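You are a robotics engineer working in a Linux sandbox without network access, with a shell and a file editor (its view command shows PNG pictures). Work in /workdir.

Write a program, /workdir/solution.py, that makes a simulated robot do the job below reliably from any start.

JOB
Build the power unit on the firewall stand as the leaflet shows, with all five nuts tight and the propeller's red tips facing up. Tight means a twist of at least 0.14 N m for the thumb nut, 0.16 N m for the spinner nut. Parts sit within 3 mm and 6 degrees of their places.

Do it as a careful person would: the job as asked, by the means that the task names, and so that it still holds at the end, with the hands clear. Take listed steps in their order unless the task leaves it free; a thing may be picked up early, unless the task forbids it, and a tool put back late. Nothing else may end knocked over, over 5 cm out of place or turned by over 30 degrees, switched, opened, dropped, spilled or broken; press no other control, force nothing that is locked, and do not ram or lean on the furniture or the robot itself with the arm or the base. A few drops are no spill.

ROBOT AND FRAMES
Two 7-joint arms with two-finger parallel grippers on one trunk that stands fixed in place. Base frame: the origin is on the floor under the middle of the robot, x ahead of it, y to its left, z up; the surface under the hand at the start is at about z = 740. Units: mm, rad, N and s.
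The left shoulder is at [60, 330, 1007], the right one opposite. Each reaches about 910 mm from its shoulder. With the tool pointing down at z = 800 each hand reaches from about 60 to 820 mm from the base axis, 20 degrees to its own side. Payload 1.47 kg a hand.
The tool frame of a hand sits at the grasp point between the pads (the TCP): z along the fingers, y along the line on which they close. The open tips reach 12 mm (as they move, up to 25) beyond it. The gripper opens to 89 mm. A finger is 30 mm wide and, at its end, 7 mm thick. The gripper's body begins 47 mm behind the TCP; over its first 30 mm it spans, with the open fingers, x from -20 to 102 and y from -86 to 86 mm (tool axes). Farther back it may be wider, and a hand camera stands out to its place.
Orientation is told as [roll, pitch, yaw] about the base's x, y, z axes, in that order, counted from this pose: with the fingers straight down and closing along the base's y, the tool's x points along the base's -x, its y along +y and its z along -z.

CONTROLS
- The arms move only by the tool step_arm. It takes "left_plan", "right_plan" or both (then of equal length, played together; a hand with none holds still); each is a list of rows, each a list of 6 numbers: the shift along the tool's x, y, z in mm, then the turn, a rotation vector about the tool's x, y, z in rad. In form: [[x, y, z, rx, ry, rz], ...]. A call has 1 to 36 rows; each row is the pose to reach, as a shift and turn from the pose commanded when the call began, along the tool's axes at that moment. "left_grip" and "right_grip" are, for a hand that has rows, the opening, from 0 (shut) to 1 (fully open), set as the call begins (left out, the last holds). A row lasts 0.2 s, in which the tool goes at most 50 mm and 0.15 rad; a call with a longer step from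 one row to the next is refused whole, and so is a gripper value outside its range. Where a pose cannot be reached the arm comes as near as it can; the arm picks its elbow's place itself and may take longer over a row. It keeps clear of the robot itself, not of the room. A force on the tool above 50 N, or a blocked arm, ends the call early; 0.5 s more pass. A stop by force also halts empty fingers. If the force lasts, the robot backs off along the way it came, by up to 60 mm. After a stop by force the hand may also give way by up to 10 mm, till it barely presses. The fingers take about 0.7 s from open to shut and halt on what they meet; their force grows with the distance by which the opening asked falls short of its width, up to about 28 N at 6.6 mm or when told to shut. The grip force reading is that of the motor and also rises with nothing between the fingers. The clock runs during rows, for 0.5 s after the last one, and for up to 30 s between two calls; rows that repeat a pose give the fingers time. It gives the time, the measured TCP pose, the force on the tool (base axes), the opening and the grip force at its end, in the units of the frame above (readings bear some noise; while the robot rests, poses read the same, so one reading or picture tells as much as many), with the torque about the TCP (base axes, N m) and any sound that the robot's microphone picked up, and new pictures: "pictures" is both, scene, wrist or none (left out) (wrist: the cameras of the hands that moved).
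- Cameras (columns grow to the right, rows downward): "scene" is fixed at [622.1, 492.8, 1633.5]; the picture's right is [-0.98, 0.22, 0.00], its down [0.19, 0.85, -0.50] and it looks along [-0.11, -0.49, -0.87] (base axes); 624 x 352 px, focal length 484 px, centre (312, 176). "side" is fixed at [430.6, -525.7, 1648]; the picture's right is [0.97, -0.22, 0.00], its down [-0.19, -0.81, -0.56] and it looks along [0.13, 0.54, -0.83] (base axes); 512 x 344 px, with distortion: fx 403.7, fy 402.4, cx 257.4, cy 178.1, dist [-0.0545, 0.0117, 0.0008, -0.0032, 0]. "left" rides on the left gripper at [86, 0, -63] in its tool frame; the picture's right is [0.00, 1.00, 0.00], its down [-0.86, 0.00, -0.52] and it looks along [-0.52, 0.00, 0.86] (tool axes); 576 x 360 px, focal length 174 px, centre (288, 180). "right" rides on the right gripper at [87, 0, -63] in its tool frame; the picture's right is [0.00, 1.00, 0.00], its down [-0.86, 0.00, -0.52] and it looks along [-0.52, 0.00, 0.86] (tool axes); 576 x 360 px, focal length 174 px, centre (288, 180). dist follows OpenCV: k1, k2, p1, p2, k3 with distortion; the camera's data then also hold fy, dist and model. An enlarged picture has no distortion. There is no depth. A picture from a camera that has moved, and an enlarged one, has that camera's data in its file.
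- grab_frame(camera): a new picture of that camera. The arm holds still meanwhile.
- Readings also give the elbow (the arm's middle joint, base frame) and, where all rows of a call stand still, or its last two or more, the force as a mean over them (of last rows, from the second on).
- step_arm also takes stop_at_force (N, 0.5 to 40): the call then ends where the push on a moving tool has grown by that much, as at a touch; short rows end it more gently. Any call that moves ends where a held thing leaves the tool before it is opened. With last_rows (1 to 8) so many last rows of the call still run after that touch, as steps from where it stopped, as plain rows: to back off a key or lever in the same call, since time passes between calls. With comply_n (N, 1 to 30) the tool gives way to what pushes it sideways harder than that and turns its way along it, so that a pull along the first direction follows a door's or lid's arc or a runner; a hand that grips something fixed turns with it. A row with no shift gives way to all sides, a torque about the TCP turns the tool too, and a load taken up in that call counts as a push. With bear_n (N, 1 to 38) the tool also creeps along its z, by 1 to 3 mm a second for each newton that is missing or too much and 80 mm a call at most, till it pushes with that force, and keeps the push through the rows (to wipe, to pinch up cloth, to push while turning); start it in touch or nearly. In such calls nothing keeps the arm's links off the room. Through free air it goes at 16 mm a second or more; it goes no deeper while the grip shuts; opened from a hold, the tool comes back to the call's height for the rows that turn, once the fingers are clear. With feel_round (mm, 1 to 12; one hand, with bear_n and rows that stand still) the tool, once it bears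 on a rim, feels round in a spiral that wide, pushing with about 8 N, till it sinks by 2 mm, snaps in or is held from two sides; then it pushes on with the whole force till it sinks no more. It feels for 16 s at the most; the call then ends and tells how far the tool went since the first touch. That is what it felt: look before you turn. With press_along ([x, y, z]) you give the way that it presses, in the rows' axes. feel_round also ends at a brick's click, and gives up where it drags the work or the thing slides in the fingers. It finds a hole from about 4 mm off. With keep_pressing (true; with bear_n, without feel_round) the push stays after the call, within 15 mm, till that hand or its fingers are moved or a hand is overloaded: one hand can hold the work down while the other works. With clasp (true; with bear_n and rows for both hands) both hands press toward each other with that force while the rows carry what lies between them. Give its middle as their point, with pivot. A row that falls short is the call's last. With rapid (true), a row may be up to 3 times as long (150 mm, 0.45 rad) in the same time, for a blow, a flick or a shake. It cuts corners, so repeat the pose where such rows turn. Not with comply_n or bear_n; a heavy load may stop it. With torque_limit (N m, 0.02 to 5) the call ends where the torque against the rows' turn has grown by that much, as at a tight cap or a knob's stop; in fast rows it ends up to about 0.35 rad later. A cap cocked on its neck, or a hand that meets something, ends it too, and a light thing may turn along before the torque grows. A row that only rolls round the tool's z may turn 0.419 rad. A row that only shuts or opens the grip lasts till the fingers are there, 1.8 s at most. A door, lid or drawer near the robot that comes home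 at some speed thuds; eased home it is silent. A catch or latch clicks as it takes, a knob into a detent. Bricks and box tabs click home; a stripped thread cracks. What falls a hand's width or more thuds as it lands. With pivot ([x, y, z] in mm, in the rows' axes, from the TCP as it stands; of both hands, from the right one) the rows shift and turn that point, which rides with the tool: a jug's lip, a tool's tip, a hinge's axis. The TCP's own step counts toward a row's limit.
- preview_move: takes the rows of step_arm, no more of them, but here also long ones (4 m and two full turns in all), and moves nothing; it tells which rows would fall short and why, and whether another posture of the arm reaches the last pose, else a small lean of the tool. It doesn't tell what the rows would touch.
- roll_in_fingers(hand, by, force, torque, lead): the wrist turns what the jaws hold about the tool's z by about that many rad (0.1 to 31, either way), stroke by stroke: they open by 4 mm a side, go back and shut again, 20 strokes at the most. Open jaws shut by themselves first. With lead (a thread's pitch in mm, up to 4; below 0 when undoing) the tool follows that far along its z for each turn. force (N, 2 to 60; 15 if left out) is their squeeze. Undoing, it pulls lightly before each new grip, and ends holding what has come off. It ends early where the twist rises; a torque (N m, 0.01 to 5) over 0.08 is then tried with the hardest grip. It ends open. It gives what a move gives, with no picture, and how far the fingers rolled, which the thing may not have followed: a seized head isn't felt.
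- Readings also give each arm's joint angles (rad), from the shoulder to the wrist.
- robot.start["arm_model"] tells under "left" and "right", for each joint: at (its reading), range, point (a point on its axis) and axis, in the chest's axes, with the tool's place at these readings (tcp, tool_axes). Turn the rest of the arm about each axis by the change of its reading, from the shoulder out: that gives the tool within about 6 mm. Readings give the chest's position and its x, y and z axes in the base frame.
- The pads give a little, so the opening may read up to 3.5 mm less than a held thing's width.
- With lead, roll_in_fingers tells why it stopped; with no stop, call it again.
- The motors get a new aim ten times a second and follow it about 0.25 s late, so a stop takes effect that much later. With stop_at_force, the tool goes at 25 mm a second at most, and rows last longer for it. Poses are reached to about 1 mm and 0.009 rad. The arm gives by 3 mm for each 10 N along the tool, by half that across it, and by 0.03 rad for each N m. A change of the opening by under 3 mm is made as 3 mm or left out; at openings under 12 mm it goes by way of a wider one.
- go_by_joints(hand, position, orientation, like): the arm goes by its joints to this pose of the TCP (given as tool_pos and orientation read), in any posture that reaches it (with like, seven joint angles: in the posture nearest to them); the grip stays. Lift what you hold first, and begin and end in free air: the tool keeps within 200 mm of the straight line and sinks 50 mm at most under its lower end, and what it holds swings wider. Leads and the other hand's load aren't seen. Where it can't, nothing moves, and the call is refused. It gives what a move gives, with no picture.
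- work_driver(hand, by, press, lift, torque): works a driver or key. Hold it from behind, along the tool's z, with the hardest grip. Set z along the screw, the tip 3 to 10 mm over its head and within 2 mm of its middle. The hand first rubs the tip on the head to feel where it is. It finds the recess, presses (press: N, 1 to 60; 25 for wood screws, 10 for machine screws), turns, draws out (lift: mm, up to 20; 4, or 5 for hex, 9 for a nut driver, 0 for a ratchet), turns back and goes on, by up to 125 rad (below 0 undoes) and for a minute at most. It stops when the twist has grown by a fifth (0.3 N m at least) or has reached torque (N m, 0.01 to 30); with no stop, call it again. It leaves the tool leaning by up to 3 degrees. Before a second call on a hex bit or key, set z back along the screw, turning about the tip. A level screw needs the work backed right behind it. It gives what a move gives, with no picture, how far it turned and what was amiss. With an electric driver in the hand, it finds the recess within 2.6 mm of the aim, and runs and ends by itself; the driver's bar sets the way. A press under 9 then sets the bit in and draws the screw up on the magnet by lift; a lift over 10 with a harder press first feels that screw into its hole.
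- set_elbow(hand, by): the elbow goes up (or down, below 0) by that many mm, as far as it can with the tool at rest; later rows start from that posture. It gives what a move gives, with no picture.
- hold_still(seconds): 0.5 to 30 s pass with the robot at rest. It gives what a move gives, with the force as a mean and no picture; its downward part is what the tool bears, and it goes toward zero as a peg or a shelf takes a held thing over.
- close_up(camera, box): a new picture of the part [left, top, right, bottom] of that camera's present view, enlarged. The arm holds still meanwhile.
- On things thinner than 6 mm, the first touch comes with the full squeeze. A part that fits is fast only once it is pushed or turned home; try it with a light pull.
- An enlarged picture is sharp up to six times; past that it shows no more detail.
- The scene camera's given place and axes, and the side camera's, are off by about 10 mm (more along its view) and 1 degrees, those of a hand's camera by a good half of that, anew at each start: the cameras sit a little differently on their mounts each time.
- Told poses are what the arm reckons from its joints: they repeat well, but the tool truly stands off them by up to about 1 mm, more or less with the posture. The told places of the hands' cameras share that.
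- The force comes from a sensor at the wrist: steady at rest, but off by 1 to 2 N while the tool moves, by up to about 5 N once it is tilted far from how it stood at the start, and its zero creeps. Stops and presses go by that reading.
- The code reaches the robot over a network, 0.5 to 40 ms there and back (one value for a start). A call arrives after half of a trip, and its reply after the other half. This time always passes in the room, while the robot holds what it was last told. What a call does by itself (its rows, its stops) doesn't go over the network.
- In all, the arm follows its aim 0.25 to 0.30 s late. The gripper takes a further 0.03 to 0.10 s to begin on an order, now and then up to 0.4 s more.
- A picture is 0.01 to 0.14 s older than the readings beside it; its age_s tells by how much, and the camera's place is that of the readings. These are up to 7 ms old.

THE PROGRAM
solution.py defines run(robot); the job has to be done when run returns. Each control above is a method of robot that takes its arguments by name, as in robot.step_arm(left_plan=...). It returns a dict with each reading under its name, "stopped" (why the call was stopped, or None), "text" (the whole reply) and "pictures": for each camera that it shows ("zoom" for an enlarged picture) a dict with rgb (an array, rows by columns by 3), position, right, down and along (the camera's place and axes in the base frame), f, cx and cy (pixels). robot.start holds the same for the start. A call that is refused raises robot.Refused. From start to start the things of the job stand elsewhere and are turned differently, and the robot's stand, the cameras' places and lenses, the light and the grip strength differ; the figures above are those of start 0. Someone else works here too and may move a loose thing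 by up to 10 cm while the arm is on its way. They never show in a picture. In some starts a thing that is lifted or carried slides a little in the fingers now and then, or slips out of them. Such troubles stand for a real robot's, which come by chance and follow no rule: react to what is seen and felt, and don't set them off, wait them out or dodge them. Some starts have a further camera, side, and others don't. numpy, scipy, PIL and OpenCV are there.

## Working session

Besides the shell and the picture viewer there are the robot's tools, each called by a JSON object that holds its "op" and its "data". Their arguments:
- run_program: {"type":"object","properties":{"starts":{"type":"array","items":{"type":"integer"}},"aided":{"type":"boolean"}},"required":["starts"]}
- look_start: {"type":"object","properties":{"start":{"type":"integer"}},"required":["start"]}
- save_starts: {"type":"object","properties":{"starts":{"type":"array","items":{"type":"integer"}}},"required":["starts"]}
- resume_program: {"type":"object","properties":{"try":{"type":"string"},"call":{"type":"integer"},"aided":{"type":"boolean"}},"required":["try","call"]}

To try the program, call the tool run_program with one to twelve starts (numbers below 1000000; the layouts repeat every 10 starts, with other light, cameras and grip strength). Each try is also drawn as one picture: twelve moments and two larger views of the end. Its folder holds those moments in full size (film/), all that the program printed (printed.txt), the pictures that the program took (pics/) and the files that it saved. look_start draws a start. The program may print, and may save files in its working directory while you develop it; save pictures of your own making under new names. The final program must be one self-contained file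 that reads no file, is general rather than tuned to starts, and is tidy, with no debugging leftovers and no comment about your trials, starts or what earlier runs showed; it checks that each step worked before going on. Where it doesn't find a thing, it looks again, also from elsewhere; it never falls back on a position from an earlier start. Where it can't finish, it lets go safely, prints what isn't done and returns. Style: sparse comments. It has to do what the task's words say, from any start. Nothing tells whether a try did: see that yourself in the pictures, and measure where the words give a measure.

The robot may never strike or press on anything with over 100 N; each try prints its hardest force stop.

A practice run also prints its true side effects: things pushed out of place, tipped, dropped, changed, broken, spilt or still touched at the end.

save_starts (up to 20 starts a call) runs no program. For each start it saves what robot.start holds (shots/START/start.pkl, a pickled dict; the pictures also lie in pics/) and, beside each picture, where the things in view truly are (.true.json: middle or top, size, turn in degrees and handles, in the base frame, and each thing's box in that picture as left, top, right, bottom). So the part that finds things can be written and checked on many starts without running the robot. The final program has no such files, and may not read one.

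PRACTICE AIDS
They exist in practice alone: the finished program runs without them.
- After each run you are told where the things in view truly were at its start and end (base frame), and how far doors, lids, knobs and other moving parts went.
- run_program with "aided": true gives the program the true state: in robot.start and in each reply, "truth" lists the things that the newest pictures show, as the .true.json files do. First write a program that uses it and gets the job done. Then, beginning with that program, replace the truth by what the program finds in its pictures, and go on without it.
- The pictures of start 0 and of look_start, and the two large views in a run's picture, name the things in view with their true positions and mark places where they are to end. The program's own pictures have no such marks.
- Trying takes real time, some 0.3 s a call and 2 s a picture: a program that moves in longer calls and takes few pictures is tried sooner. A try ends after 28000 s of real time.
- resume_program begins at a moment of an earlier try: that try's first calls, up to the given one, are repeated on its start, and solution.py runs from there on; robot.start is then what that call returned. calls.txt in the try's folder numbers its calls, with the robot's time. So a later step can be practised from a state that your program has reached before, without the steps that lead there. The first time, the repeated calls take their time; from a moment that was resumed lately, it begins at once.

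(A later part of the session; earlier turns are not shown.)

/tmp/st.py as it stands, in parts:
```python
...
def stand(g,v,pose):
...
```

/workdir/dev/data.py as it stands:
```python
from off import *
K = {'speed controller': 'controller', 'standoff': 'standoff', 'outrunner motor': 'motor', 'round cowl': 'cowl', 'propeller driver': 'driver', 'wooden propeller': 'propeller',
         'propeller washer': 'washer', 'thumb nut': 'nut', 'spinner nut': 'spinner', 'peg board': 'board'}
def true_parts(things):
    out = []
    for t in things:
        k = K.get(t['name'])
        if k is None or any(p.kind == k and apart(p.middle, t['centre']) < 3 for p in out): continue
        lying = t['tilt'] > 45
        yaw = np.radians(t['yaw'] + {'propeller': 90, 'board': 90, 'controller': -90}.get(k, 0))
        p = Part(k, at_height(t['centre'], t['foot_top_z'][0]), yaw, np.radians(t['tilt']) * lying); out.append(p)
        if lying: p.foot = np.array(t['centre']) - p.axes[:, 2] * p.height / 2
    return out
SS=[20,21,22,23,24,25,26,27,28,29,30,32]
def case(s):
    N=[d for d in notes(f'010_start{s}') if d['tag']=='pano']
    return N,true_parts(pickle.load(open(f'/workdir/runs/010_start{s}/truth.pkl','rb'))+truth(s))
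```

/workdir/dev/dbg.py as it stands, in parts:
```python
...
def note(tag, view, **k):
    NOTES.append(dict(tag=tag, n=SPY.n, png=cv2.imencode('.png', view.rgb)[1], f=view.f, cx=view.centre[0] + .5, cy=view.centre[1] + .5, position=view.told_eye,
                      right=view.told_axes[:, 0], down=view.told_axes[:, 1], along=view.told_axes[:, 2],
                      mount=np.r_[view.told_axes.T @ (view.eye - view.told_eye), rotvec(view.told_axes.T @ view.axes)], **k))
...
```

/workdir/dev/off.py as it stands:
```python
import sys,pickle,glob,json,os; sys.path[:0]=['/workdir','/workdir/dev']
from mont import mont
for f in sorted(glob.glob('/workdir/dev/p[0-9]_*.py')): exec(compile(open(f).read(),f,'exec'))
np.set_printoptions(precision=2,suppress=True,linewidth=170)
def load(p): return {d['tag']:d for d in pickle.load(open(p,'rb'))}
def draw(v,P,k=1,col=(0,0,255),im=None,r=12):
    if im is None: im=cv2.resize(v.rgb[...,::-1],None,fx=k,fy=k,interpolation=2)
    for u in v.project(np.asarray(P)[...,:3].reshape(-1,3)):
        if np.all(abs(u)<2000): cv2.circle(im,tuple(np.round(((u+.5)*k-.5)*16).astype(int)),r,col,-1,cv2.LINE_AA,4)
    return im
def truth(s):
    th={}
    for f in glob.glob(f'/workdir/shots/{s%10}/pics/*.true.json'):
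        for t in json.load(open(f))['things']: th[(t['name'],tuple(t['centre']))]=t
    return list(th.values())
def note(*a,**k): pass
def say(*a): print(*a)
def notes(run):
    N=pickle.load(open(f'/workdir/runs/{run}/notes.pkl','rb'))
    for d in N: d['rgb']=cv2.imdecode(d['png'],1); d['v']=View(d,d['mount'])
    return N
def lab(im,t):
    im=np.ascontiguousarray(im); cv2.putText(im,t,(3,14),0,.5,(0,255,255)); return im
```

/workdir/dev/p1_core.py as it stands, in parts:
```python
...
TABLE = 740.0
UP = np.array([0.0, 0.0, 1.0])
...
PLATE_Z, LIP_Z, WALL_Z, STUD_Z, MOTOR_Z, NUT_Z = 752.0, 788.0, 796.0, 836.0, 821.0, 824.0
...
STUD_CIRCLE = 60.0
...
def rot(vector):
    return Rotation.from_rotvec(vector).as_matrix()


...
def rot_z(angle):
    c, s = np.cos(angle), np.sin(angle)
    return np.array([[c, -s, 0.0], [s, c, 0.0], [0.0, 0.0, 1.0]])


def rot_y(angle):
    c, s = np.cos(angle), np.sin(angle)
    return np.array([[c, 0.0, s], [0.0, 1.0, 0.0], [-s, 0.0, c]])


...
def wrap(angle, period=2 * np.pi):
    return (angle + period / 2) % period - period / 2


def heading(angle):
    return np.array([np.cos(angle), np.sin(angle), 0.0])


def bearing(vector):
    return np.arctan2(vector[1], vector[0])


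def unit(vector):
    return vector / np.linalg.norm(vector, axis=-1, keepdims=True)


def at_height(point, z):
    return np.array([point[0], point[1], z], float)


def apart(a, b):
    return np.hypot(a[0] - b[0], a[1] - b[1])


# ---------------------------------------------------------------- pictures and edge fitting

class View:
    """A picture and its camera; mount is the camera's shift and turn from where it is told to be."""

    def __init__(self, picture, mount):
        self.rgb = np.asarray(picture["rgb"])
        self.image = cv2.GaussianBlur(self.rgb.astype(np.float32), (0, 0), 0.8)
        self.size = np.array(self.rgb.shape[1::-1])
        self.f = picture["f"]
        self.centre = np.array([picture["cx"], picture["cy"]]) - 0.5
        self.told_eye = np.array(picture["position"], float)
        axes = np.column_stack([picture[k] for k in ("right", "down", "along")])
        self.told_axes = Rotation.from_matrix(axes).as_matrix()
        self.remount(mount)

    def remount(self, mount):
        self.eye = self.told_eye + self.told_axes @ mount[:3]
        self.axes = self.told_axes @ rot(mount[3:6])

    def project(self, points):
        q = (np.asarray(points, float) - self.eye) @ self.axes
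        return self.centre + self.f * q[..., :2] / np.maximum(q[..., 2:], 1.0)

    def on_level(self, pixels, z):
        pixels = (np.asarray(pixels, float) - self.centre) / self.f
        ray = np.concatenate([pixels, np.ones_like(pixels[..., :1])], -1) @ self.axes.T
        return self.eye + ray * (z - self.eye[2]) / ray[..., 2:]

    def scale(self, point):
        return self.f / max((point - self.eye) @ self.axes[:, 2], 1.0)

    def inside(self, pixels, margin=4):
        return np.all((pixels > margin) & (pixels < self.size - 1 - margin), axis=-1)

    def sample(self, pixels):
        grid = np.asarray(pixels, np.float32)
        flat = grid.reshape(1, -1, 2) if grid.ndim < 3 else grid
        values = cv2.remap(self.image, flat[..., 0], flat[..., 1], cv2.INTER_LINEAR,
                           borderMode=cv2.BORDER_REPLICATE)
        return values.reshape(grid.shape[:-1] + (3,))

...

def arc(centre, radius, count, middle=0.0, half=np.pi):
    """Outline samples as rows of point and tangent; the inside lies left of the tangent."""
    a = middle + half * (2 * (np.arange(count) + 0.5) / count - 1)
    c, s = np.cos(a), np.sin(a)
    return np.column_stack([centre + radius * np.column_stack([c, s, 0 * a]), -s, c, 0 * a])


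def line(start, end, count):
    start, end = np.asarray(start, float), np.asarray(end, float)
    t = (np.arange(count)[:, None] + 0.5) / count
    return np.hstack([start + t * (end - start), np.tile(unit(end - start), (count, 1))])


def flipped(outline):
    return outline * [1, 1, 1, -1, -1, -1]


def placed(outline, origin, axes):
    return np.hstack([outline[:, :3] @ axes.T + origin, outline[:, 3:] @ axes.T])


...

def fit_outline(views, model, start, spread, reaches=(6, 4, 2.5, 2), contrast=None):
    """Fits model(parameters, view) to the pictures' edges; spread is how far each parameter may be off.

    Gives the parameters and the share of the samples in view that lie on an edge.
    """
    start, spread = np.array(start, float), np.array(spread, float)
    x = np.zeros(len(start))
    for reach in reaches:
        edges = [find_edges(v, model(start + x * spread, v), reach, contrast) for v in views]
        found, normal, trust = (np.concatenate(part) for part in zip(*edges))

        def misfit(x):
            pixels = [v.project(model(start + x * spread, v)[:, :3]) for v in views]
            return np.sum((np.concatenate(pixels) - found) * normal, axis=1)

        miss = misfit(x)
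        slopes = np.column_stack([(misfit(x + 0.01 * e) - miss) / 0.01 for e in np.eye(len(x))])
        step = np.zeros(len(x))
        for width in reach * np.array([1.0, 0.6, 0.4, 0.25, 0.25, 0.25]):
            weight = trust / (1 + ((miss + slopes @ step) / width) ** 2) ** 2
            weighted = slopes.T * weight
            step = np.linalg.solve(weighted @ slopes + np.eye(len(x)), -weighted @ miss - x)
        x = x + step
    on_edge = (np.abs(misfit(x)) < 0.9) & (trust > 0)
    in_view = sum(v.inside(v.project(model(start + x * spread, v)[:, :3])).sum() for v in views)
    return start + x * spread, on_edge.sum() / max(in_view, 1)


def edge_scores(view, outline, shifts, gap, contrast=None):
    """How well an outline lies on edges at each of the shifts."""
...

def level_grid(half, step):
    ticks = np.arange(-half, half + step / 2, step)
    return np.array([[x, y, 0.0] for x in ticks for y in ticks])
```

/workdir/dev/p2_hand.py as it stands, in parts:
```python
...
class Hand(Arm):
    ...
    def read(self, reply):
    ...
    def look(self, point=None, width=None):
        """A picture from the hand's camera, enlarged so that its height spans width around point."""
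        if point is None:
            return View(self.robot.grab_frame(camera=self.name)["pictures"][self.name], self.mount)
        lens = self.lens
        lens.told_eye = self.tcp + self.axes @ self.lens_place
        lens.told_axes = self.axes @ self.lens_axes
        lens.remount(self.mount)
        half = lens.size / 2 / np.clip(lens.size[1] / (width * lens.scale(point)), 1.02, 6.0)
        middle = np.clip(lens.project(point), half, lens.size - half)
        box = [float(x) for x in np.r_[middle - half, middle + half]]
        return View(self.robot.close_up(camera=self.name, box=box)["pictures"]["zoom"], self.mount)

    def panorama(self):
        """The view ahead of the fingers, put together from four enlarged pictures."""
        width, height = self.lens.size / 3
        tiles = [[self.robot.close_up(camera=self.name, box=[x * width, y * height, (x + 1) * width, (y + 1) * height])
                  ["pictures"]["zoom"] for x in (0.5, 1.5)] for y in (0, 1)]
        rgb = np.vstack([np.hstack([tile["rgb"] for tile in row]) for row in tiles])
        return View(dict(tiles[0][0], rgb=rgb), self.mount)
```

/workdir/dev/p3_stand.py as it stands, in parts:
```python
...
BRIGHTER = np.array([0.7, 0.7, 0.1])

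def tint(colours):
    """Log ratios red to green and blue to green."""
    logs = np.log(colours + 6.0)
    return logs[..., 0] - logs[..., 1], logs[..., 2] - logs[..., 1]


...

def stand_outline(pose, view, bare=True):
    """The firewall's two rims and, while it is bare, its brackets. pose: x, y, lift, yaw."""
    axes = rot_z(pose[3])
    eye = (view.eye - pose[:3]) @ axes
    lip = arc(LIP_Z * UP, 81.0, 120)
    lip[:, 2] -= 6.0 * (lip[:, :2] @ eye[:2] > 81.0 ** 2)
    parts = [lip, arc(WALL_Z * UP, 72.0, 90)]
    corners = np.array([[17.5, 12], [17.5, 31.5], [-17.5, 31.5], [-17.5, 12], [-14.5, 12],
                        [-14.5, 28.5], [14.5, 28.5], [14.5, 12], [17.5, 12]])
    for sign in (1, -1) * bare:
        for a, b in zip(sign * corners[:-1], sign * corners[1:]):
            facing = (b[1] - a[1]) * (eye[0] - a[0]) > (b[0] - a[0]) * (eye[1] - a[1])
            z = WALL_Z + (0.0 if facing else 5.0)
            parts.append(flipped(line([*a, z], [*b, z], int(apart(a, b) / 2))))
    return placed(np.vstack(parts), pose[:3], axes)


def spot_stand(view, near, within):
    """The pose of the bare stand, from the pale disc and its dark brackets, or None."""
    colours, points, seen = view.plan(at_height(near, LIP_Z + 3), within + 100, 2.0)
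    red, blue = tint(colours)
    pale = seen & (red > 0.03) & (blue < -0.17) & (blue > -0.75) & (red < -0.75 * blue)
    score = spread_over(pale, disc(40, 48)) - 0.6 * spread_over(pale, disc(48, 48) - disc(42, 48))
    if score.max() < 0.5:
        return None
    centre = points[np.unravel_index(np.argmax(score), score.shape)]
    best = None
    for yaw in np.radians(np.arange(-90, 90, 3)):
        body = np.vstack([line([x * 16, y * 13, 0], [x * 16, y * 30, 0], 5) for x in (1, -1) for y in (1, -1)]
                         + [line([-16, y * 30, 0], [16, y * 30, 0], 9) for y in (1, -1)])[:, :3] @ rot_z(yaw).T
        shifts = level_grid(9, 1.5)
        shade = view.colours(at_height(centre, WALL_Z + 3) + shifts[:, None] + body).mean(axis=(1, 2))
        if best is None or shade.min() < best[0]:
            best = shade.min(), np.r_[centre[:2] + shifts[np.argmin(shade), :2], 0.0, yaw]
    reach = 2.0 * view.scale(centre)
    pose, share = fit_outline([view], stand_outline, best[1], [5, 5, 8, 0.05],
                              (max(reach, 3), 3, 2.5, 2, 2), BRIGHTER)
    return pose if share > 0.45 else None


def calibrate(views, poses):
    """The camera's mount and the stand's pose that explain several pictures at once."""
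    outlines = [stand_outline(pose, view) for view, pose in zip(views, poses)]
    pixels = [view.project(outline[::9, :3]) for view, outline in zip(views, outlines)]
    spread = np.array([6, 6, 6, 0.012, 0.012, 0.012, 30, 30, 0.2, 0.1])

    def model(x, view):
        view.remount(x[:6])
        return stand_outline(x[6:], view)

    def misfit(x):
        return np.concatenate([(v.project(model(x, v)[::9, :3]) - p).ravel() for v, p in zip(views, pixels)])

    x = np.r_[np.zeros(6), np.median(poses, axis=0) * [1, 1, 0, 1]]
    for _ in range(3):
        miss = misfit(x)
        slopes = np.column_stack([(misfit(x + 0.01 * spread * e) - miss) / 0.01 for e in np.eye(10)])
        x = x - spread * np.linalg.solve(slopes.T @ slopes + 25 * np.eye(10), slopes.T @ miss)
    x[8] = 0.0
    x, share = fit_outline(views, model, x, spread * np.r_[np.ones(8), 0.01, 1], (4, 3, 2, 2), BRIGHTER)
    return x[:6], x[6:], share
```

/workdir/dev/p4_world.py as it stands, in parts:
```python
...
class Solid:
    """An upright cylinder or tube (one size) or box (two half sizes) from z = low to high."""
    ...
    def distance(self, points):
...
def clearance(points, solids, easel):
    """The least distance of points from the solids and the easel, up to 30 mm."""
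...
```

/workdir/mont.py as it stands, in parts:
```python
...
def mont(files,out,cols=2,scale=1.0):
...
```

```bash
cd /workdir/dev; python3 - <<'E'
import re
s=open('p1_core.py').read()
s=s.replace('''class View:
    """A picture and its camera; mount is the camera's shift and turn from where it is told to be."""

    def __init__(self, picture, mount):
        self.rgb = np.asarray(picture["rgb"])
        self.image = cv2.GaussianBlur(self.rgb.astype(np.float32), (0, 0), 0.8)
''','''PAINTS = {  # tints, less that of the mat
    "mat": (0.0, 0.0), "steel": (0.15, 0.1), "slate": (0.04, 0.22), "blue": (-0.05, 0.45), "red": (1.2, 0.0),
    "pale": (0.27, -0.15), "brown": (0.48, -0.24), "blade": (0.36, -0.36), "brass": (0.36, -0.75),
    "yellow": (0.4, -1.6)}


def tint(colours):
    """Log ratios of red and of blue to green."""
    logs = np.log(colours + 6.0)
    return logs[..., ::2] - logs[..., 1:2]


class View:
    """A picture and its camera; mount is the camera's shift and turn from where it is told to be."""

    def __init__(self, picture, mount, mat=None):
        self.rgb = np.asarray(picture["rgb"])
        self.image = cv2.GaussianBlur(self.rgb.astype(np.float32), (0, 0), 0.8)
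''')
s=s.replace('''        self.remount(mount)

    def remount''','''        self.remount(mount)
        self.mat = self.mat_tint() if mat is None else mat
        self.labels, self.masks = None, {}

    def mat_tint(self):
        points = level_grid(300, 4) + [560, 0, TABLE]
        colours = self.colours(points[self.inside(self.project(points))])
        tints = tint(colours[colours[:, 1] > 45])
        rough = np.median(tints[tints[:, 0] < np.percentile(tints[:, 0], 25)], axis=0)
        return np.median(tints[np.linalg.norm(tints - rough, axis=1) < 0.08], axis=0)

    def paint(self, name):
        """Where the picture has one of the PAINTS; glare may be any bright material."""
        if self.labels is None:
            tints, paints = tint(self.image) - self.mat, np.array(list(PAINTS.values()))
            self.labels = np.argmax(tints @ paints.T - np.sum(paints ** 2, axis=1) / 2, axis=2)
        if name not in self.masks:
            glare = (self.image[..., 0] > 245) & (name in ("steel", "brass", "pale"))
            self.masks[name] = ((self.labels == list(PAINTS).index(name)) | glare).astype(np.float32)
        return self.masks[name]

    def remount''')
a=s.index('    def sample(self'); b=s.index('def arc(')
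s=s[:a]+'''    def sample(self, pixels, paint=None):
        """The colours at pixels, or how much of a paint is there."""
        image = self.image if paint is None else self.paint(paint)
        grid = np.asarray(pixels, np.float32)
        flat = grid.reshape(1, -1, 2) if grid.ndim < 3 else grid
        values = cv2.remap(image, flat[..., 0], flat[..., 1], cv2.INTER_LINEAR, borderMode=cv2.BORDER_REPLICATE)
        return values.reshape(grid.shape[:-1] + image.shape[2:])

    def colours(self, points):
        return self.sample(self.project(points))

    def blobs(self, paint, radius, centre, half):
        """The points of the level through centre where a paint makes a blob of about that radius, best first."""
        step = radius / 6
        points = square_grid(half, step) + centre
        pixels = self.project(points)
        mask = self.sample(pixels, paint) * self.inside(pixels, 1)
        score = spread_over(mask, disc(6)) - 0.7 * spread_over(mask, disc(11) - disc(8))
        peak = (score > 0.25) & (score == cv2.dilate(score, np.ones((13, 13))))
        return points[peak][np.argsort(-score[peak])]


def disc(radius):
    ticks = np.arange(-12, 13)
    return np.clip(radius + 0.5 - np.hypot(ticks[:, None], ticks), 0, 1).astype(np.float32)


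def spread_over(image, kernel):
    return cv2.filter2D(image.astype(np.float32), -1, kernel / kernel.sum(), borderType=cv2.BORDER_CONSTANT)


'''+s[b:]
a=s.index('def level_grid'); s=s[:a].rstrip()+'\n'
s=s.replace('''# ---------------------------------------------------------------- pictures and edge fitting
''','''def square_grid(half, step):
    ticks = np.arange(-half, half + step / 2, step)
    return np.stack(np.broadcast_arrays(ticks[:, None], ticks, 0.0), axis=-1)


def level_grid(half, step):
    return square_grid(half, step).reshape(-1, 3)


# ---------------------------------------------------------------- pictures and edge fitting
''')
s=s.replace('''def fit_outline(views, model, start, spread, reaches=(6, 4, 2.5, 2), contrast=None):''','''def fit_outline(views, model, start, spread, reaches, contrast=None, tolerance=0.9):''').replace('(np.abs(misfit(x)) < 0.9)','(np.abs(misfit(x)) < tolerance)')
open('p1_core.py','w').write(s)
s=open('p2_hand.py').read()
s=s.replace('["pictures"][self.name], self.mount)\n        lens = self.lens','["pictures"][self.name], self.mount, self.lens.mat)\n        lens = self.lens').replace('["zoom"], self.mount)','["zoom"], self.mount, self.lens.mat)').replace('rgb=rgb), self.mount)','rgb=rgb), self.mount, self.lens.mat)')
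open('p2_hand.py','w').write(s)
s=open('p3_stand.py').read()
a=s.index('def tint'); b=s.index('def stand_outline'); s=s[:a]+s[b:]
open('p3_stand.py','w').write(s)
s=open('off.py').read()
s=s.replace("""    for d in N: d['rgb']=cv2.imdecode(d['png'],1); d['v']=View(d,d['mount'])""","""    M={}
    for h in('left','right'):
        try:
            j=json.load(open(f'/workdir/runs/{run}/pics/000_{h}.json')); j['rgb']=cv2.imread(f'/workdir/runs/{run}/pics/000_{h}.png')[...,::-1]; M[h]=View(j,np.zeros(6)).mat
        except Exception as e: print('no start pic',e)
    first=[d['n'] for d in N if d.get('hand')=='left' and d['tag']=='pano']
    calib=[d['n'] for d in N if d['tag']=='calib']
    for d in N:
        d['rgb']=cv2.imdecode(d['png'],1)
        if 'mat' not in d: d['mat']=M['left' if d['n']<calib[6] else 'right']
        d['v']=View(d,d['mount'],d['mat'])""")
open('off.py','w').write(s)
s=open('dbg.py').read()
s=s.replace("f=view.f,","f=view.f, mat=view.mat,")
open('dbg.py','w').write(s)
E
cat ../runs/010_start20/pics/000_left.json | head -c 600; python3 - <<'E'
from data import *
ims=[]
for s in SS:
    N=notes(f'010_start{s}')
    print(s,[View(d,d['mount']).mat-d['mat'] for d in N if d['tag']=='pano'])
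    ims+=[lab(cv2.resize(d['rgb'][...,::-1],None,fx=.55,fy=.55,interpolation=3),str(s)) for d in N if d['tag']=='calib' and d['pose'] is None]
mont(ims,'/tmp/m.png',6)
E
```

```text
{"position": [297.6, 258.7, 1190.2], "right": [0.0007, 1.0, -0.0011], "down": [0.8559, -0.0, 0.5171], "along": [0.5171, -0.0013, -0.8559], "f": 173.7, "cx": 288.0, "cy": 180.0, "age_s": 0.048}20 [array([0.01, 0.  ], dtype=float32), array([0.01, 0.01], dtype=float32), array([0.01, 0.  ], dtype=float32), array([0.01, 0.01], dtype=float32)]
21 [array([0.01, 0.  ], dtype=float32), array([0.01, 0.01], dtype=float32), array([0.01, 0.01], dtype=float32), array([0.01, 0.01], dtype=float32)]
22 [array([0.02, 0.  ], dtype=float32), array([0.01, 0.01], dtype=float32), array([0.02, 0.  ], dtype=float32), array([0.01, 0.01], dtype=float32)]
23 [array([ 0.01, -0.  ], dtype=float32), array([0.01, 0.01], dtype=float32), array([0.01, 0.  ], dtype=float32), array([0.01, 0.01], dtype=float32)]
24 [array([0.01, 0.  ], dtype=float32), array([0.01, 0.01], dtype=float32), array([0.01, 0.  ], dtype=float32), array([0.01, 0.01], dtype=float32)]
25 [array([ 0.01, -0.  ], dtype=float32), array([0., 0.], dtype=float32), array([ 0.01, -0.  ], dtype=float32), array([0.  , 0.01], dtype=float32)]
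26 [array([0.02, 0.  ], dtype=float32), array([0.01, 0.01], dtype=float32), array([0.02, 0.01], dtype=float32), array([0.01, 0.01], dtype=float32)]
27 [array([0.01, 0.  ], dtype=float32), array([0.  , 0.01], dtype=float32), array([0.01, 0.  ], dtype=float32), array([0.  , 0.01], dtype=float32)]
28 [array([ 0.01, -0.  ], dtype=float32), array([0.01, 0.01], dtype=float32), array([ 0.01, -0.  ], dtype=float32), array([0.  , 0.01], dtype=float32)]
29 [array([0.01, 0.  ], dtype=float32), array([0.01, 0.01], dtype=float32), array([0.01, 0.  ], dtype=float32), array([0.  , 0.01], dtype=float32)]
30 [array([0.01, 0.  ], dtype=float32), array([0.01, 0.01], dtype=float32), array([0.01, 0.  ], dtype=float32), array([0.  , 0.01], dtype=float32)]
32 [array([0.02, 0.  ], dtype=float32), array([0.01, 0.01], dtype=float32), array([0.01, 0.  ], dtype=float32), array([0.  , 0.01], dtype=float32)]
```

View /tmp/m.png

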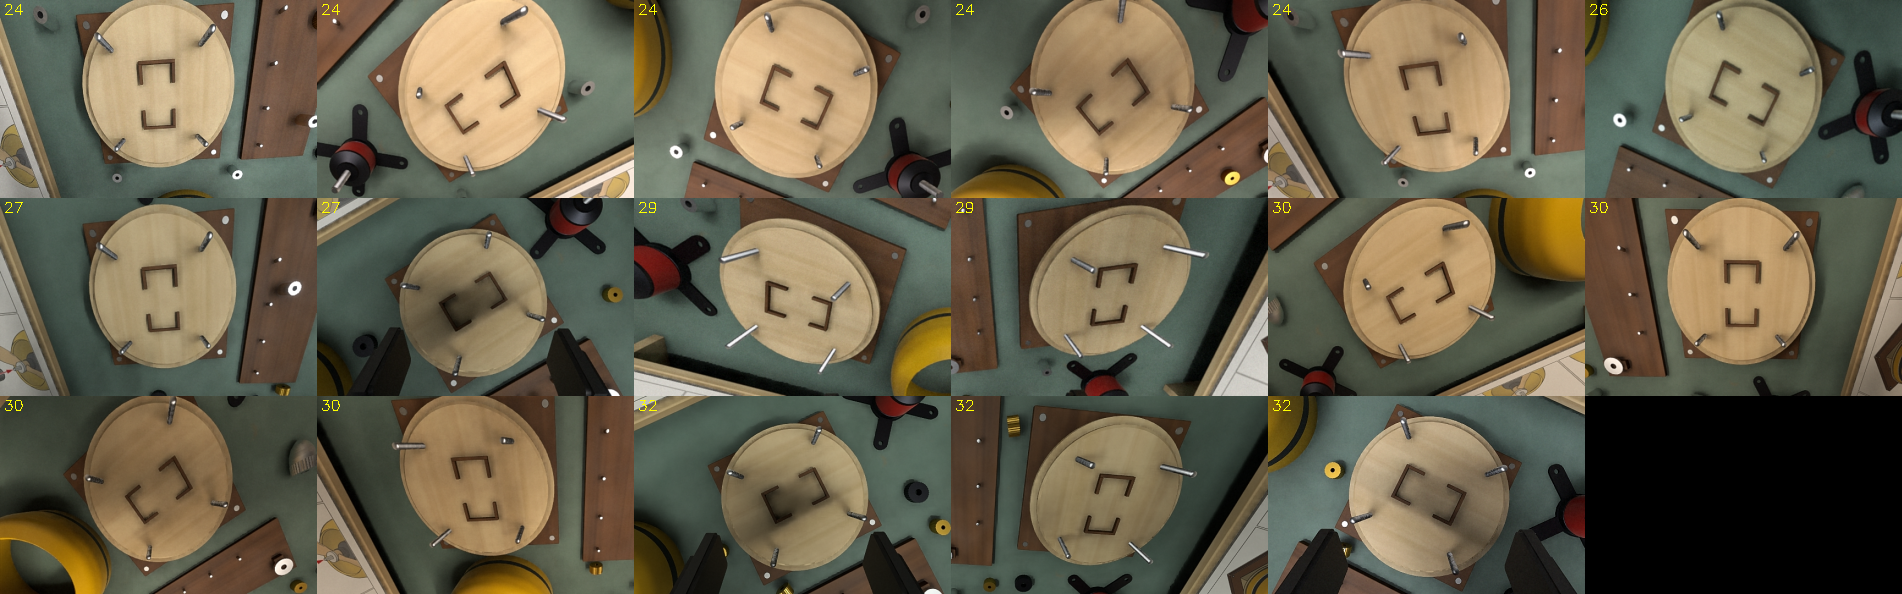

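```bash
cd /workdir/dev; python3 - <<'E'
s=open('p3_stand.py').read()
a=s.index('def spot_stand'); b=s.index('def calibrate')
s=s[:a]+'''def spot_stand(view, near, within):
    """The pose of the bare stand, from the pale disc and the brackets on it, or None."""
    for centre in view.blobs("pale", 78, at_height(near, LIP_Z + 3), within + 130)[:2]:
        pose, scale = np.r_[centre[:2], 0, 0], view.scale(centre)
        for half, step, turns in ((21, 3.0, [0]), (6, 1.2, np.radians(np.arange(-45, 46, 3)))):
            shifts, trials = level_grid(half, step), [pose + [0, 0, 0, turn] for turn in turns]
            scores = np.array([edge_scores(view, stand_outline(trial, view), shifts, max(1.5, step * scale), BRIGHTER)
                               for trial in trials])
            best, shift = np.unravel_index(np.argmax(scores), scores.shape)
            pose = trials[best] + np.r_[shifts[shift], 0]
        pose, share = fit_outline([view], stand_outline, pose, [5, 5, 8, 0.05],
                                  (max(2 * scale, 3), 3, 2.5, 2, 2), BRIGHTER)
        if share > 0.5:
            return pose
    return None


'''+s[b:]
open('p3_stand.py','w').write(s)
E
python3 - <<'E'
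from data import *
ST={0:(690,0),2:(740,0),6:(740,0),9:(690,-150)}
for s in range(20):
    S=pickle.load(open(f'/workdir/shots/{s}/start.pkl','rb')); st=np.r_[ST.get(s%10,(690,-50)),0,0]
    R=[spot_stand(View(S['pictures'][c],np.zeros(6)),[680,-50],250) for c in('scene','right','left')]
    print(s,*[None if r is None else np.round((r-st)*[1,1,1,57]) for r in R])
for s in SS:
    N=[d for d in notes(f'010_start{s}') if d['tag']=='calib']; st=np.r_[ST.get(s%10,(690,-50)),0,0]
    out=[]
    for G in (N[:6],N[6:]):
        V=[View(d,np.zeros(6),d['mat']) for d in G]; P=[spot_stand(v,st,40) for v in V]
        m,p,sh=calibrate([v for v,p in zip(V,P) if p is not None],[p for p in P if p is not None])
        out+=[sum(p is not None for p in P),(p-st)*[1,1,1,57],round(sh,2)]
    print(s,*out)
E
```

```text
0 [ 5. -6.  2. -1.] [-6. -5. -2. -1.] [ 4.  5.  5. -5.]
1 [-20.  16.  -4.   1.] [ 1.  1.  0. -1.] None
2 [ 0. 16. -1. -1.] [-1. -1. -4. -1.] None
3 [-5. -8. -4.  1.] [ 0. -4. -4. -2.] [-10. -10.   9.  -6.]
4 [-13. -10.  -9.   1.] [-1. -4. -3.  0.] [ 1. -4.  4.  6.]
5 [12. 33.  3. -1.] [ 0.  0.  3. -1.] None
6 [ 2. 10.  5. -0.] [-1. -4. -4.  0.] None
7 [-13. -11.  -4.   1.] [-3. -3.  3. -1.] [1. 1. 1. 2.]
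8 [17. -6. -0. -1.] [-4. -4.  9. -1.] [-4. -2.  4. -0.]
9 [ 10. -11.  -6.  -1.] [-13.  -7.   5.  -0.] [ 8. -4.  0.  1.]
10 [ 3.  8. -1. -1.] [-4.  2.  6. -1.] [ 1. -3.  3. -0.]
11 [ 11. -13.   5.  -0.] [-2.  9. -7. -2.] [ 3.  0. -1.  3.]
12 [-13. -18.  -7.  -1.] [-3.  7.  2. -2.] [ 0.  2. -2.  1.]
13 [-3.  2.  1. -1.] [ 1. -0.  1. -0.] [-6. -4. -0.  0.]
14 [10. -9. -4.  0.] [ 1. -5. -1. -0.] [-2. 13.  2.  1.]
15 [-15.  -3.  -3.  -0.] [ 0. -7. -0. -0.] [ 6. -6.  3.  1.]
16 [-0.  5. -4.  1.] [ 2.  1.  7. -0.] [-6.  1.  2. -4.]
17 [ 9. 28.  8.  0.] [-6.  4.  5. -1.] [ 4. 12. -6. -2.]
18 [ 9.  1. -9.  0.] [ 2. -7. -0. -1.] [-4.  2.  3.  1.]
19 [  7. -29.  -7.  -1.] [ 4. -3. 10. -2.] [ 3. -1.  1. -0.]
20 6 [ 0.66 -0.73 -0.   -0.  ] 0.89 4 [-1.9  -1.07 -0.   -0.01] 0.91
21 5 [-0.36  0.66  0.    0.18] 0.89 6 [-1.03  0.61  0.    0.08] 0.91
22 6 [-0.06 -1.12 -0.   -0.05] 0.87 5 [-0.33 -0.15  0.   -0.  ] 0.83
23 6 [ 1.29  2.17 -0.    0.19] 0.85 2 [ 2.85 -1.07  0.   -0.04] 0.9
24 1 [ 0.08 -5.64 -0.   -0.11] 0.91 2 [-0.1  -1.65  0.    0.37] 0.69
25 5 [ 0.01 -0.77 -0.   -0.05] 0.89 6 [-1.6  -0.39  0.    0.01] 0.91
26 6 [ 0.21 -0.23 -0.    0.12] 0.73 6 [-0.97 -0.42  0.   -0.03] 0.8
27 3 [-0.03 -0.34  0.    0.07] 0.88 4 [-1.12  0.85  0.   -0.02] 0.91
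28 6 [ 0.86  0.24 -0.    0.08] 0.86 6 [-0.27 -0.86  0.    0.13] 0.83
29 4 [ 0.12  0.56  0.   -0.14] 0.85 6 [ 1.17 -1.27  0.    0.06] 0.87
numpy/_core/fromnumeric.py:3860: RuntimeWarning: Mean of empty slice.
  return _methods._mean(a, axis=axis, dtype=dtype,
numpy/_core/_methods.py:144: RuntimeWarning: invalid value encountered in scalar divide
  ret = ret.dtype.type(ret / rcount)
Traceback (most recent call last):
  File "<stdin>", line 12, in <module>
  File "/workdir/dev/p3_stand.py", line 55, in calibrate
    x = np.r_[np.zeros(6), np.median(poses, axis=0) * [1, 1, 0, 1]]
                           ~~~~~~~~~~~~~~~~~~~~~~~~~^~~~~~~~~~~~~~
TypeError: can't multiply sequence by non-int of type 'numpy.float64'
```

```bash
cd /workdir/dev; python3 - <<'E'
s=open('p3_stand.py').read()
a=s.index('def spot_stand'); b=s.index('def calibrate')
s=s[:a]+'''def spot_stand(view, near, within):
    """The pose of the bare stand, from the pale disc and the brackets on it, or None."""
    lifts = np.outer(np.linspace(-1, 1, 11), [0, 0, 15, 0])
    turns = np.outer(np.linspace(-1, 1, 31), [0, 0, 0, 0.8])
    for centre in view.blobs("pale", 78, at_height(near, LIP_Z + 3), within + 130)[:2]:
        pose, scale = np.r_[centre[:2], 0, 0], view.scale(centre)
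        for half, step, changes in ((24, 2.4, lifts), (4, 1.0, turns), (4, 1.0, lifts / 3)):
            shifts = level_grid(half, step)
            scores = np.array([edge_scores(view, stand_outline(pose + change, view), shifts, max(1.5, step * scale),
                                           BRIGHTER) for change in changes])
            change, shift = np.unravel_index(np.argmax(scores), scores.shape)
            pose = pose + changes[change] + np.r_[shifts[shift], 0]
        pose, share = fit_outline([view], stand_outline, pose, [5, 5, 8, 0.05], (3, 3, 2.5, 2, 2), BRIGHTER)
        if share > 0.5:
            return pose
    return None


'''+s[b:]
open('p3_stand.py','w').write(s)
E
cat > t_cal.py <<'E'
from data import *
ST={0:(690,0),2:(740,0),6:(740,0),9:(690,-150)}
for s in range(20):
    S=pickle.load(open(f'/workdir/shots/{s}/start.pkl','rb')); st=np.r_[ST.get(s%10,(690,-50)),0,0]
    R=[spot_stand(View(S['pictures'][c],np.zeros(6)),[680,-50],250) for c in('scene','right','left')]
    print(s,*[None if r is None else (round(apart(r,st)),round(57*r[3])) for r in R],end=' | ')
print()
for s in SS:
    N=[d for d in notes(f'010_start{s}') if d['tag']=='calib']; st=np.r_[ST.get(s%10,(690,-50)),0,0]
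    out=[]
    for G in (N[:6],N[6:]):
        V=[View(d,np.zeros(6),d['mat']) for d in G]; P=[spot_stand(v,st,40) for v in V]
        m,p,sh=calibrate([v for v,p in zip(V,P) if p is not None],[p for p in P if p is not None])
        out+=[sum(p is not None for p in P),(p-st)*[1,1,1,57],round(sh,2)]
    print(s,*out)
E
python3 t_cal.py
```

```text
0 (7, -1) (7, 0) (6, -5) | 1 (26, 1) (1, -1) None | 2 (15, -1) (6, 0) None | 3 (10, 1) (4, -1) (16, -3) | 4 (3, 1) (4, 0) (3, 3) | 5 (29, 0) (1, -1) None | 6 (6, 0) (3, 0) None | 7 (14, 1) (6, -1) (4, -1) | 8 (17, -1) (8, 0) (6, 0) | 9 (22, -1) (16, 0) (7, 1) | 10 (10, -1) (5, -1) (2, 0) | 11 (19, 0) (10, -2) (2, 3) | 12 (16, -1) (8, -2) (2, 1) | 13 (3, -1) (1, -2) (8, -1) | 14 (13, 0) (5, -1) (14, 1) | 15 (15, 0) (7, 0) (5, 1) | 16 (5, 1) (1, 0) None | 17 (11, 0) (8, -1) (12, -1) | 18 (13, 1) (7, -1) (1, 2) | 19 (23, -1) (4, -2) (2, 0) | 
20 6 [ 0.66 -0.73 -0.    0.  ] 0.89 6 [-1.85 -0.99 -0.    0.  ] 0.9
21 6 [-0.42  0.71 -0.    0.22] 0.88 6 [-1.03  0.6   0.    0.08] 0.91
22 6 [-0.06 -1.12 -0.   -0.04] 0.87 6 [-0.14 -0.14  0.   -0.06] 0.81
23 6 [ 1.28  2.17 -0.    0.2 ] 0.84 6 [ 2.81 -0.88  0.    0.  ] 0.8
24 6 [-0.35 -0.09 -0.    0.05] 0.89 6 [-0.84  0.79  0.    0.  ] 0.91
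25 6 [ 0.02 -0.77 -0.   -0.06] 0.89 6 [-1.6  -0.39  0.    0.01] 0.91
26 6 [ 0.21 -0.23 -0.    0.12] 0.73 6 [-0.96 -0.43  0.   -0.04] 0.8
27 6 [-0.03 -0.43 -0.   -0.09] 0.86 6 [-1.1   0.95  0.    0.17] 0.9
28 6 [ 0.86  0.24 -0.    0.08] 0.86 6 [-0.27 -0.86  0.    0.13] 0.83
29 6 [0.27 0.63 0.   0.01] 0.83 6 [ 1.17 -1.26  0.    0.07] 0.87
30 6 [ 0.78  2.19 -0.    0.08] 0.81 6 [ 0.95 -0.52  0.    0.14] 0.9
32 6 [-0.34 -0.36 -0.    0.03] 0.88 6 [ 1.11  0.04  0.   -0.07] 0.9
```

```bash
cd /workdir/dev; cat > p5_see.py <<'E'


# ---------------------------------------------------------------- the parts

SIZES = {  # radius, radius of the hole, height
    "controller": (13.5, 0.0, 15.0), "standoff": (7.0, 3.0, 25.0), "motor": (25.0, 0.0, 93.0),
    "nut": (9.8, 2.5, 12.0), "cowl": (77.0, 54.5, 88.0), "driver": (13.8, 4.25, 10.0),
    "propeller": (12.0, 4.25, 12.0), "washer": (13.0, 4.25, 4.0), "spinner": (13.3, 4.0, 37.0),
    "board": (45.0, 0.0, 8.0), "rest": (22.5, 0.0, 4.0)}
PROFILES = {
    "spinner": [(13.3, 0), (13.3, 13), (12.9, 18), (11.6, 24), (9.1, 30), (6.0, 34), (1.5, 37)],
    "cowl": [(76.7, 0), (76.7, 52), (76.0, 62), (73.5, 72), (67.0, 81), (57.5, 88)],
    "motor": [(25.0, 11), (25.0, 41)]}
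BOXES = {"controller": (13, 27, 5.9), "board": (45, 118, 4), "rest": (35, 22.5, 2)}
SYMMETRY = {"controller": 2 * np.pi, "motor": np.pi / 2, "propeller": np.pi, "board": np.pi, "rest": np.pi}
LYING_TILT = {"nut": np.pi / 2, "standoff": np.pi / 2, "driver": np.pi / 2, "spinner": 1.87}


def convex_body(kind):
    """Points whose hull is the part's main body."""
    if kind in BOXES:
        corners = np.array(list(itertools.product((1, -1), repeat=3)))
        return np.vstack([corners * (BOXES[kind] - bevel) for bevel in 1 - np.eye(3)]) + BOXES[kind][2] * UP
    radius, _, height = SIZES[kind]
    return np.vstack([ring(r, z, 48) for r, z in PROFILES.get(kind, [(radius, 0), (radius, height)])])


def ring(radius, z, count=16):
    return arc(z * UP, radius, count)[:, :3]


def patch(xs, ys, z):
    return np.array(list(itertools.product(xs, ys, [z])), float)


def rectangle(left, right, near, far, z, count):
    corners = np.array([[left, near, z], [right, near, z], [right, far, z], [left, far, z]], float)
    return np.vstack([line(a, b, count) for a, b in zip(corners, np.roll(corners, -1, axis=0))])


def crosswise(outline):
    return np.vstack([placed(outline, 0, rot_z((k + 0.5) * np.pi / 2)) for k in range(4)])


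BODIES = {kind: convex_body(kind) for kind in SIZES}
MOTOR_ARMS = crosswise(np.vstack([
    line([32, -9.3, 0], [60, -9.3, 0], 12), arc(np.array([60.0, 0, 0]), 9.3, 14, 0, np.pi / 2),
    line([60, 9.3, 0], [32, 9.3, 0], 12), flipped(arc(np.array([60.0, 0, 0]), 3.0, 14))]))
BLADES = np.array([-100, -85, -70, -55, 55, 70, 85, 100])
MARKS = {  # the paints that a part shows, and where
    "board": [("brown", patch((-38, 0, 38), np.arange(-110, 111, 20), 8))],
    "rest": [("slate", patch(np.arange(-30, 31, 10), (-19, 19), 4))],
    "cowl": [("yellow", ring(62, 85, 40))],
    "motor": [("steel", ring(20, 42)), ("steel", crosswise(rectangle(35, 64, -6, 6, 3, 4))[:, :3])],
    "controller": [("blue", rectangle(-12, 12, -26, 26, 11, 8)[:, :3]), ("steel", patch((-8, 0, 8), range(4, 24, 3), 12))],
    "propeller": [("red", patch((-132, -124, 124, 132), (-3, 0, 3), 6)), ("blade", patch(BLADES, (-8, 0, 8), 6))],
    "standoff": [("steel", ring(5, 25))],
    "washer": [("steel", np.vstack([ring(7, 4), ring(11, 4)]))],
    "driver": [("steel", np.vstack([ring(7, 10), ring(12, 9), ring(11, 3)]))],
    "nut": [("brass", np.vstack([ring(5, 11), ring(8, 10), ring(8, 2)]))],
    "spinner": [("steel", np.vstack([ring(r, z, 8) for r, z in ((9, 4), (9, 11), (8, 18), (6, 25), (3, 31))]))]}


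class Part:
    """foot is the middle of its underside; the third of its axes points to its top."""

    def __init__(self, kind, foot, yaw=0.0, tilt=0.0):
        self.kind, self.foot, self.axes = kind, np.array(foot, float), rot_z(yaw) @ rot_y(tilt)
        self.radius, self.hole, self.height = SIZES[kind]

    @property
    def yaw(self):
        return bearing(self.axes[:, 1]) - np.pi / 2

    @property
    def tilt(self):
        return np.arccos(np.clip(self.axes[2, 2], -1, 1))

    @property
    def lying(self):
        return self.tilt > 0.8

    @property
    def middle(self):
        return self.foot + self.axes[:, 2] * self.height / 2

    def points(self):
        return BODIES[self.kind] @ self.axes.T + self.foot

    def solids(self):
        at, z, yaw = self.foot, self.foot[2], self.yaw
        if self.lying:
            heights = self.points()[:, 2]
            return [Solid(self.middle, (self.height / 2, self.radius), heights.min(), heights.max(), yaw)]
        if self.kind == "controller":
            return [Solid(at, (13.5, 27.5), z, z + 15, yaw)]
        if self.kind == "motor":
            return [Solid(at, r, z, z + h) for r, h in ((25, 43), (19, 48), (12.5, 53), (4, 93))] + [
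                Solid(at, (69, 9), z, z + 3, yaw + a) for a in (np.pi / 4, -np.pi / 4)]
        if self.kind == "cowl":
            return [Solid(at, r, z, z + h, bore=b) for r, b, h in ((78, 68, 70), (72, 60, 80), (64, 54, 88))]
        if self.kind == "propeller":
            return [Solid(at, 12, z, z + 12), Solid(at, (25, 8.5), z, z + 12, yaw)] + [
                Solid(at + way * 82 * heading(yaw), (58, 13), z - 2, z + 14, yaw) for way in (1, -1)]
        if self.kind == "board":
            return [Solid(at, (45, 118), z, z + 8, yaw), Solid(at + self.axes @ [-24, -96, 0], (17, 7), z, z + 16, yaw)
                    ] + [Solid(at + self.axes @ [24, y, 0], 2.5, z, z + 18) for y in (-46, 2, 50, 98)]
        if self.kind == "rest":
            return [Solid(at, (35, 22.5), z, z + 4, yaw), Solid(at, 10, z, z + 22), Solid(at, 4, z, z + 30)]
        return [Solid(at, self.radius, z, z + self.height)]

    # ------------------------------------------------------------ how it looks

    def silhouette(self, view, count):
        pixels = view.project(self.points())
        order = cv2.convexHull(pixels.astype(np.float32), returnPoints=False, clockwise=True)[:, 0]
        order = np.r_[order, order[0]]
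        ends = np.r_[0, np.cumsum(np.linalg.norm(np.diff(pixels[order], axis=0), axis=1))]
        place = np.interp((np.arange(count) + 0.5) / count * ends[-1], ends, np.arange(len(ends)))
        first, second = (BODIES[self.kind][order[place.astype(int) + k]] for k in (0, 1))
        return np.hstack([first + (place % 1)[:, None] * (second - first), unit(second - first)])

    def outline(self, view):
        """The edges that show in a picture, in the part's own frame."""
        eye = (view.eye - self.foot) @ self.axes
        if self.kind == "motor":
            arms = MOTOR_ARMS.copy()
            arms[:, 2] = 3.0 * (np.sum(np.cross(arms[:, 3:], UP) * (eye - arms[:, :3]), axis=1) < 0)
            return np.vstack([arms, self.silhouette(view, 50)])
        edges = [self.silhouette(view, 30 if self.kind in ("standoff", "propeller") else 70)]
        if self.kind == "controller":
            edges.append(rectangle(-10, 10, 1, 25, 11.8, 10))
        elif self.kind == "spinner" and self.lying:
            edges += [arc(z * UP, self.radius, 16, bearing(eye), 1.0) for z in (0, 13)]
        elif self.hole and self.kind != "spinner" and not 0 < eye[2] < self.height:
            face = self.height * UP * (eye[2] > 0)
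            rings = np.vstack([flipped(arc(face, self.hole, 80 if self.kind == "cowl" else 30))]
                              + [arc(face, self.radius, 50)] * (self.kind != "cowl"))
            edges.append(rings if eye[2] > 0 else flipped(rings))
        return np.vstack(edges)

    def likeness(self, view, shifts=np.zeros((1, 3))):
        """How much the picture looks like the part, from 0 to 1, at each of the shifts."""
        def painted(paint, points):
            pixels = view.project(points @ self.axes.T + self.foot + shifts[:, None])
            seen = view.inside(pixels, 1)
            return np.sum(view.sample(pixels, paint) * seen, axis=1) / np.maximum(seen.sum(axis=1), len(points) / 2)

        marks, outline = MARKS[self.kind], self.outline(view)
        if self.kind == "standoff" and self.lying:
            marks = [("steel", np.vstack([ring(3, z, 6) for z in (3, 12, 22)]))]
        if self.kind == "spinner" and self.lying:
            facing = bearing((view.eye - self.foot) @ self.axes)
            flutes = [self.radius * heading(facing + a) for a in np.linspace(-0.8, 0.8, 12)]
            outline = np.vstack([outline] + [line(at + UP, at + 12 * UP, 4) for at in flutes])
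        rim = self.silhouette(view, 24)[:, :3]
        halo = rim + 4 * unit(rim - BODIES[self.kind].mean(axis=0))
        paint = np.mean([painted(*mark) for mark in marks], axis=0) - 0.5 * painted(marks[0][0], halo)
        gap = max(1.3, 0.7 * view.scale(self.middle))
        return (paint + edge_scores(view, placed(outline, self.foot, self.axes), shifts, gap)) / 2

    def seek(self, view, within, turns=(0.0,), pivot=None):
        """Moves the part to the shift, and the turn about pivot, at which it looks most like the picture."""
        shifts, foot, axes, best = level_grid(within, within / 4), self.foot, self.axes, (-1.0, None, None)
        pivot = self.middle if pivot is None else pivot
        for turn in turns:
            self.foot, self.axes = pivot + rot_z(turn) @ (foot - pivot), rot_z(turn) @ axes
            scores = self.likeness(view, shifts)
            if scores.max() > best[0]:
                best = scores.max(), self.foot + shifts[np.argmax(scores)], self.axes
        score, self.foot, self.axes = best
        return score

    def fit(self, view, spread, frame=np.eye(3)):
        """Fits the part to the picture's edges, and gives the share of its outline that was found.

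        spread: how far it may be off along and about the axes of frame.
        """
        middle, axes, x = self.middle, self.axes, np.zeros(6)
        tolerance = max(0.9, 0.25 * view.scale(middle))

        def pose(x):
            turned = rot(frame @ x[3:]) @ axes
            return middle + frame @ x[:3] - turned[:, 2] * self.height / 2, turned

        for reaches in ((3.5, 2.5), (2.5, 2, 2)):
            outline = self.outline(view)
            x, share = fit_outline([view], lambda x, _: placed(outline, *pose(x)), x, np.maximum(spread, 1e-4),
                                   tolerance * np.array(reaches), tolerance=tolerance)
            self.foot, self.axes = pose(x)
        return share

    def locate(self, view, within):
        """Finds a part that stands or lies within so many mm of where it is thought to be; gives its likeness."""
        turns = self.lying or self.kind in SYMMETRY
        reach = 0.3 if self.lying or self.kind == "controller" else 0.08
        while within > 1.5:
            self.seek(view, within, np.linspace(-reach, reach, 7) if turns else [0.0])
            within, reach = within / 3.5, reach / 3
        self.fit(view, [1, 1, 0, 0, 0, 0.05 * (turns and self.kind != "propeller")])
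        return self.likeness(view)[0]
E
cat > p6_find.py <<'E'


# ---------------------------------------------------------------- finding the loose parts

BLOBS = {  # the radius of the blob that a part's first paint makes, and how far off its centre may be
    "board": (45, 80), "cowl": (70, 30), "motor": (28, 20), "propeller": (8, 4), "rest": (25, 24),
    "controller": (14, 20), "nut": (10, 5), "driver": (14, 7), "washer": (13, 5), "spinner": (13, 7),
    "standoff": (7, 4)}
FAIR_LIKENESS = 0.42


def guesses(kind, view, blob, floors):
    """The ways in which a part may rest so that it shows at blob; floors(point) is the height of what is there."""
    for tilt in [0.0] + [LYING_TILT[kind]] * (kind in LYING_TILT):
        part = Part(kind, np.zeros(3), 0.0, tilt)
        mark = part.middle if tilt else MARKS[kind][0][1][:, 2].mean() * UP
        sunk = part.points()[:, 2].min() if tilt else 0.0
        for level in floors(kind, view, blob, mark[2] - sunk):
            pivot = view.on_level(view.project(blob), level + mark[2] - sunk)
            part = Part(kind, pivot - mark - [128 * (kind == "propeller"), 0, 0], 0.0, tilt)
            period = 2 * np.pi if kind in ("propeller", "spinner") else SYMMETRY.get(kind, np.pi)
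            step = 0.26 if tilt else {"propeller": 0.06, "controller": 0.17, "motor": 0.13}.get(kind, 0.26)
            turns = np.arange(0, period, step) if tilt or kind in SYMMETRY else [0.0]
            if kind in ("board", "rest"):
                turns = np.linspace(-0.3, 0.3, 7)
            if part.seek(view, BLOBS[kind][1], turns, pivot) > 0.25:
                yield part.locate(view, max(BLOBS[kind][1] / 3, 2)), part
E
cat > t_find.py <<'E'
from data import *
import time
class C:
    def on_stand(self,x,y,z): return at_height(self.stand[:3]+rot_z(self.stand[3])@[x,y,0],z)
    def stud(self, index, z): return self.on_stand(*STUD_CIRCLE * heading(np.pi / 4 + index * np.pi / 2)[:2], z)
c=C()
def floor(p):
    l=(p-c.stand[:3])
    if np.hypot(*l[:2])<72: return WALL_Z
    if max(abs(l[:2]))<85: return PLATE_Z
    hs=[s.high for b in c.parts if b.kind=='board' for s in b.solids()[:2] if s.distance(at_height(p,741)[None])[0]<0]
    return max(hs+[TABLE])
def hidden(view,p):
    ray=p+np.outer(np.arange(3,200,3),unit(view.eye-p))
    S=[Solid(c.stand,81,0,WALL_Z)]+[s for q in c.parts if q.kind in('cowl','motor','controller','propeller') for s in q.solids()]
    l=p-c.stand[:3]
    return clearance(ray,S,c.stand)<0 or l[0]<-465 or not -362<l[1]<330
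def floors(kind,view,blob,h):
    if kind=='propeller': L=[762.]
    elif kind in('board','rest'): L=[TABLE]
    else: L=[z for z in (WALL_Z,756,PLATE_Z,748,TABLE) if floor(view.on_level(view.project(blob),z+h))==z][:1]
    return [z for z in L if not hidden(view,view.on_level(view.project(blob),z+h))]
for s in map(int,sys.argv[1:]) if sys.argv[1:] else SS:
    N,P=case(s); c.stand=N[0]['stand']; c.parts=[]; t0=time.time(); out=[]
    for d in N: d['v'].eye=d['v'].eye+c.stand[:3]-d['stand'][:3]
    for kind in BLOBS:
        F=[]
        for d in N:
            v=d['v']
            for b in v.blobs(MARKS[kind][0][0],BLOBS[kind][0],c.on_stand(-150,0,TABLE+15),400)[:25]:
                F+=list(guesses(kind,v,b,floors))
        F.sort(key=lambda f:-f[0]); G=[]
        for sc,p in F:
            if all(apart(p.middle,q.middle)>p.radius or p.lying!=q.lying for _,q in G): G.append((sc,p))
        n=4 if kind in('nut','standoff') else 1
        if kind in('board','cowl','motor','propeller','controller'): c.parts+=[p for _,p in G[:n]]
        txt=[]
        for sc,p in G[:n+1]:
            q=min(P,key=lambda q:apart(q.middle,p.middle)+5*(q.kind!=kind)); e=np.linalg.norm(q.middle-p.middle); ok=q.kind==kind and e<4 and p.lying==q.lying
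            txt.append(f"{sc:.2f}"+('L' if p.lying else '')+(f"/{np.degrees(wrap(p.yaw-q.yaw,SYMMETRY.get(kind,2*np.pi))):.0f}°" if ok and kind in SYMMETRY else '')+('' if ok or kind=='rest' else f"!{q.kind[:3] if e<25 else ''}{e:.0f}"))
        out.append(kind[:4]+' '+' '.join(txt))
    print(s,' | '.join(out),round(time.time()-t0))
E
mv p6_job.py old6.txt; mv p7_grip.py old7.txt; (python3 t_find.py 20 21 22 23 24 25 > /tmp/a.txt 2>&1 & OMP_NUM_THREADS=1 python3 t_find.py 26 27 28 29 30 32 >/tmp/b.txt 2>&1; wait; cat /tmp/a.txt /tmp/b.txt)
```

```text
Traceback (most recent call last):
  File "/workdir/dev/t_find.py", line 31, in <module>
    F+=list(guesses(kind,v,b,floors))
       ~~~~^^^^^^^^^^^^^^^^^^^^^^^^^^
  File "/workdir/dev/p6_find.py", line 14, in guesses
    for tilt in [0.0] + [LYING_TILT[kind]] * (kind in LYING_TILT):
                         ~~~~~~~~~~^^^^^^
KeyError: 'board'
Traceback (most recent call last):
  File "/workdir/dev/t_find.py", line 31, in <module>
    F+=list(guesses(kind,v,b,floors))
       ~~~~^^^^^^^^^^^^^^^^^^^^^^^^^^
  File "/workdir/dev/p6_find.py", line 14, in guesses
    for tilt in [0.0] + [LYING_TILT[kind]] * (kind in LYING_TILT):
                         ~~~~~~~~~~^^^^^^
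KeyError: 'board'
```

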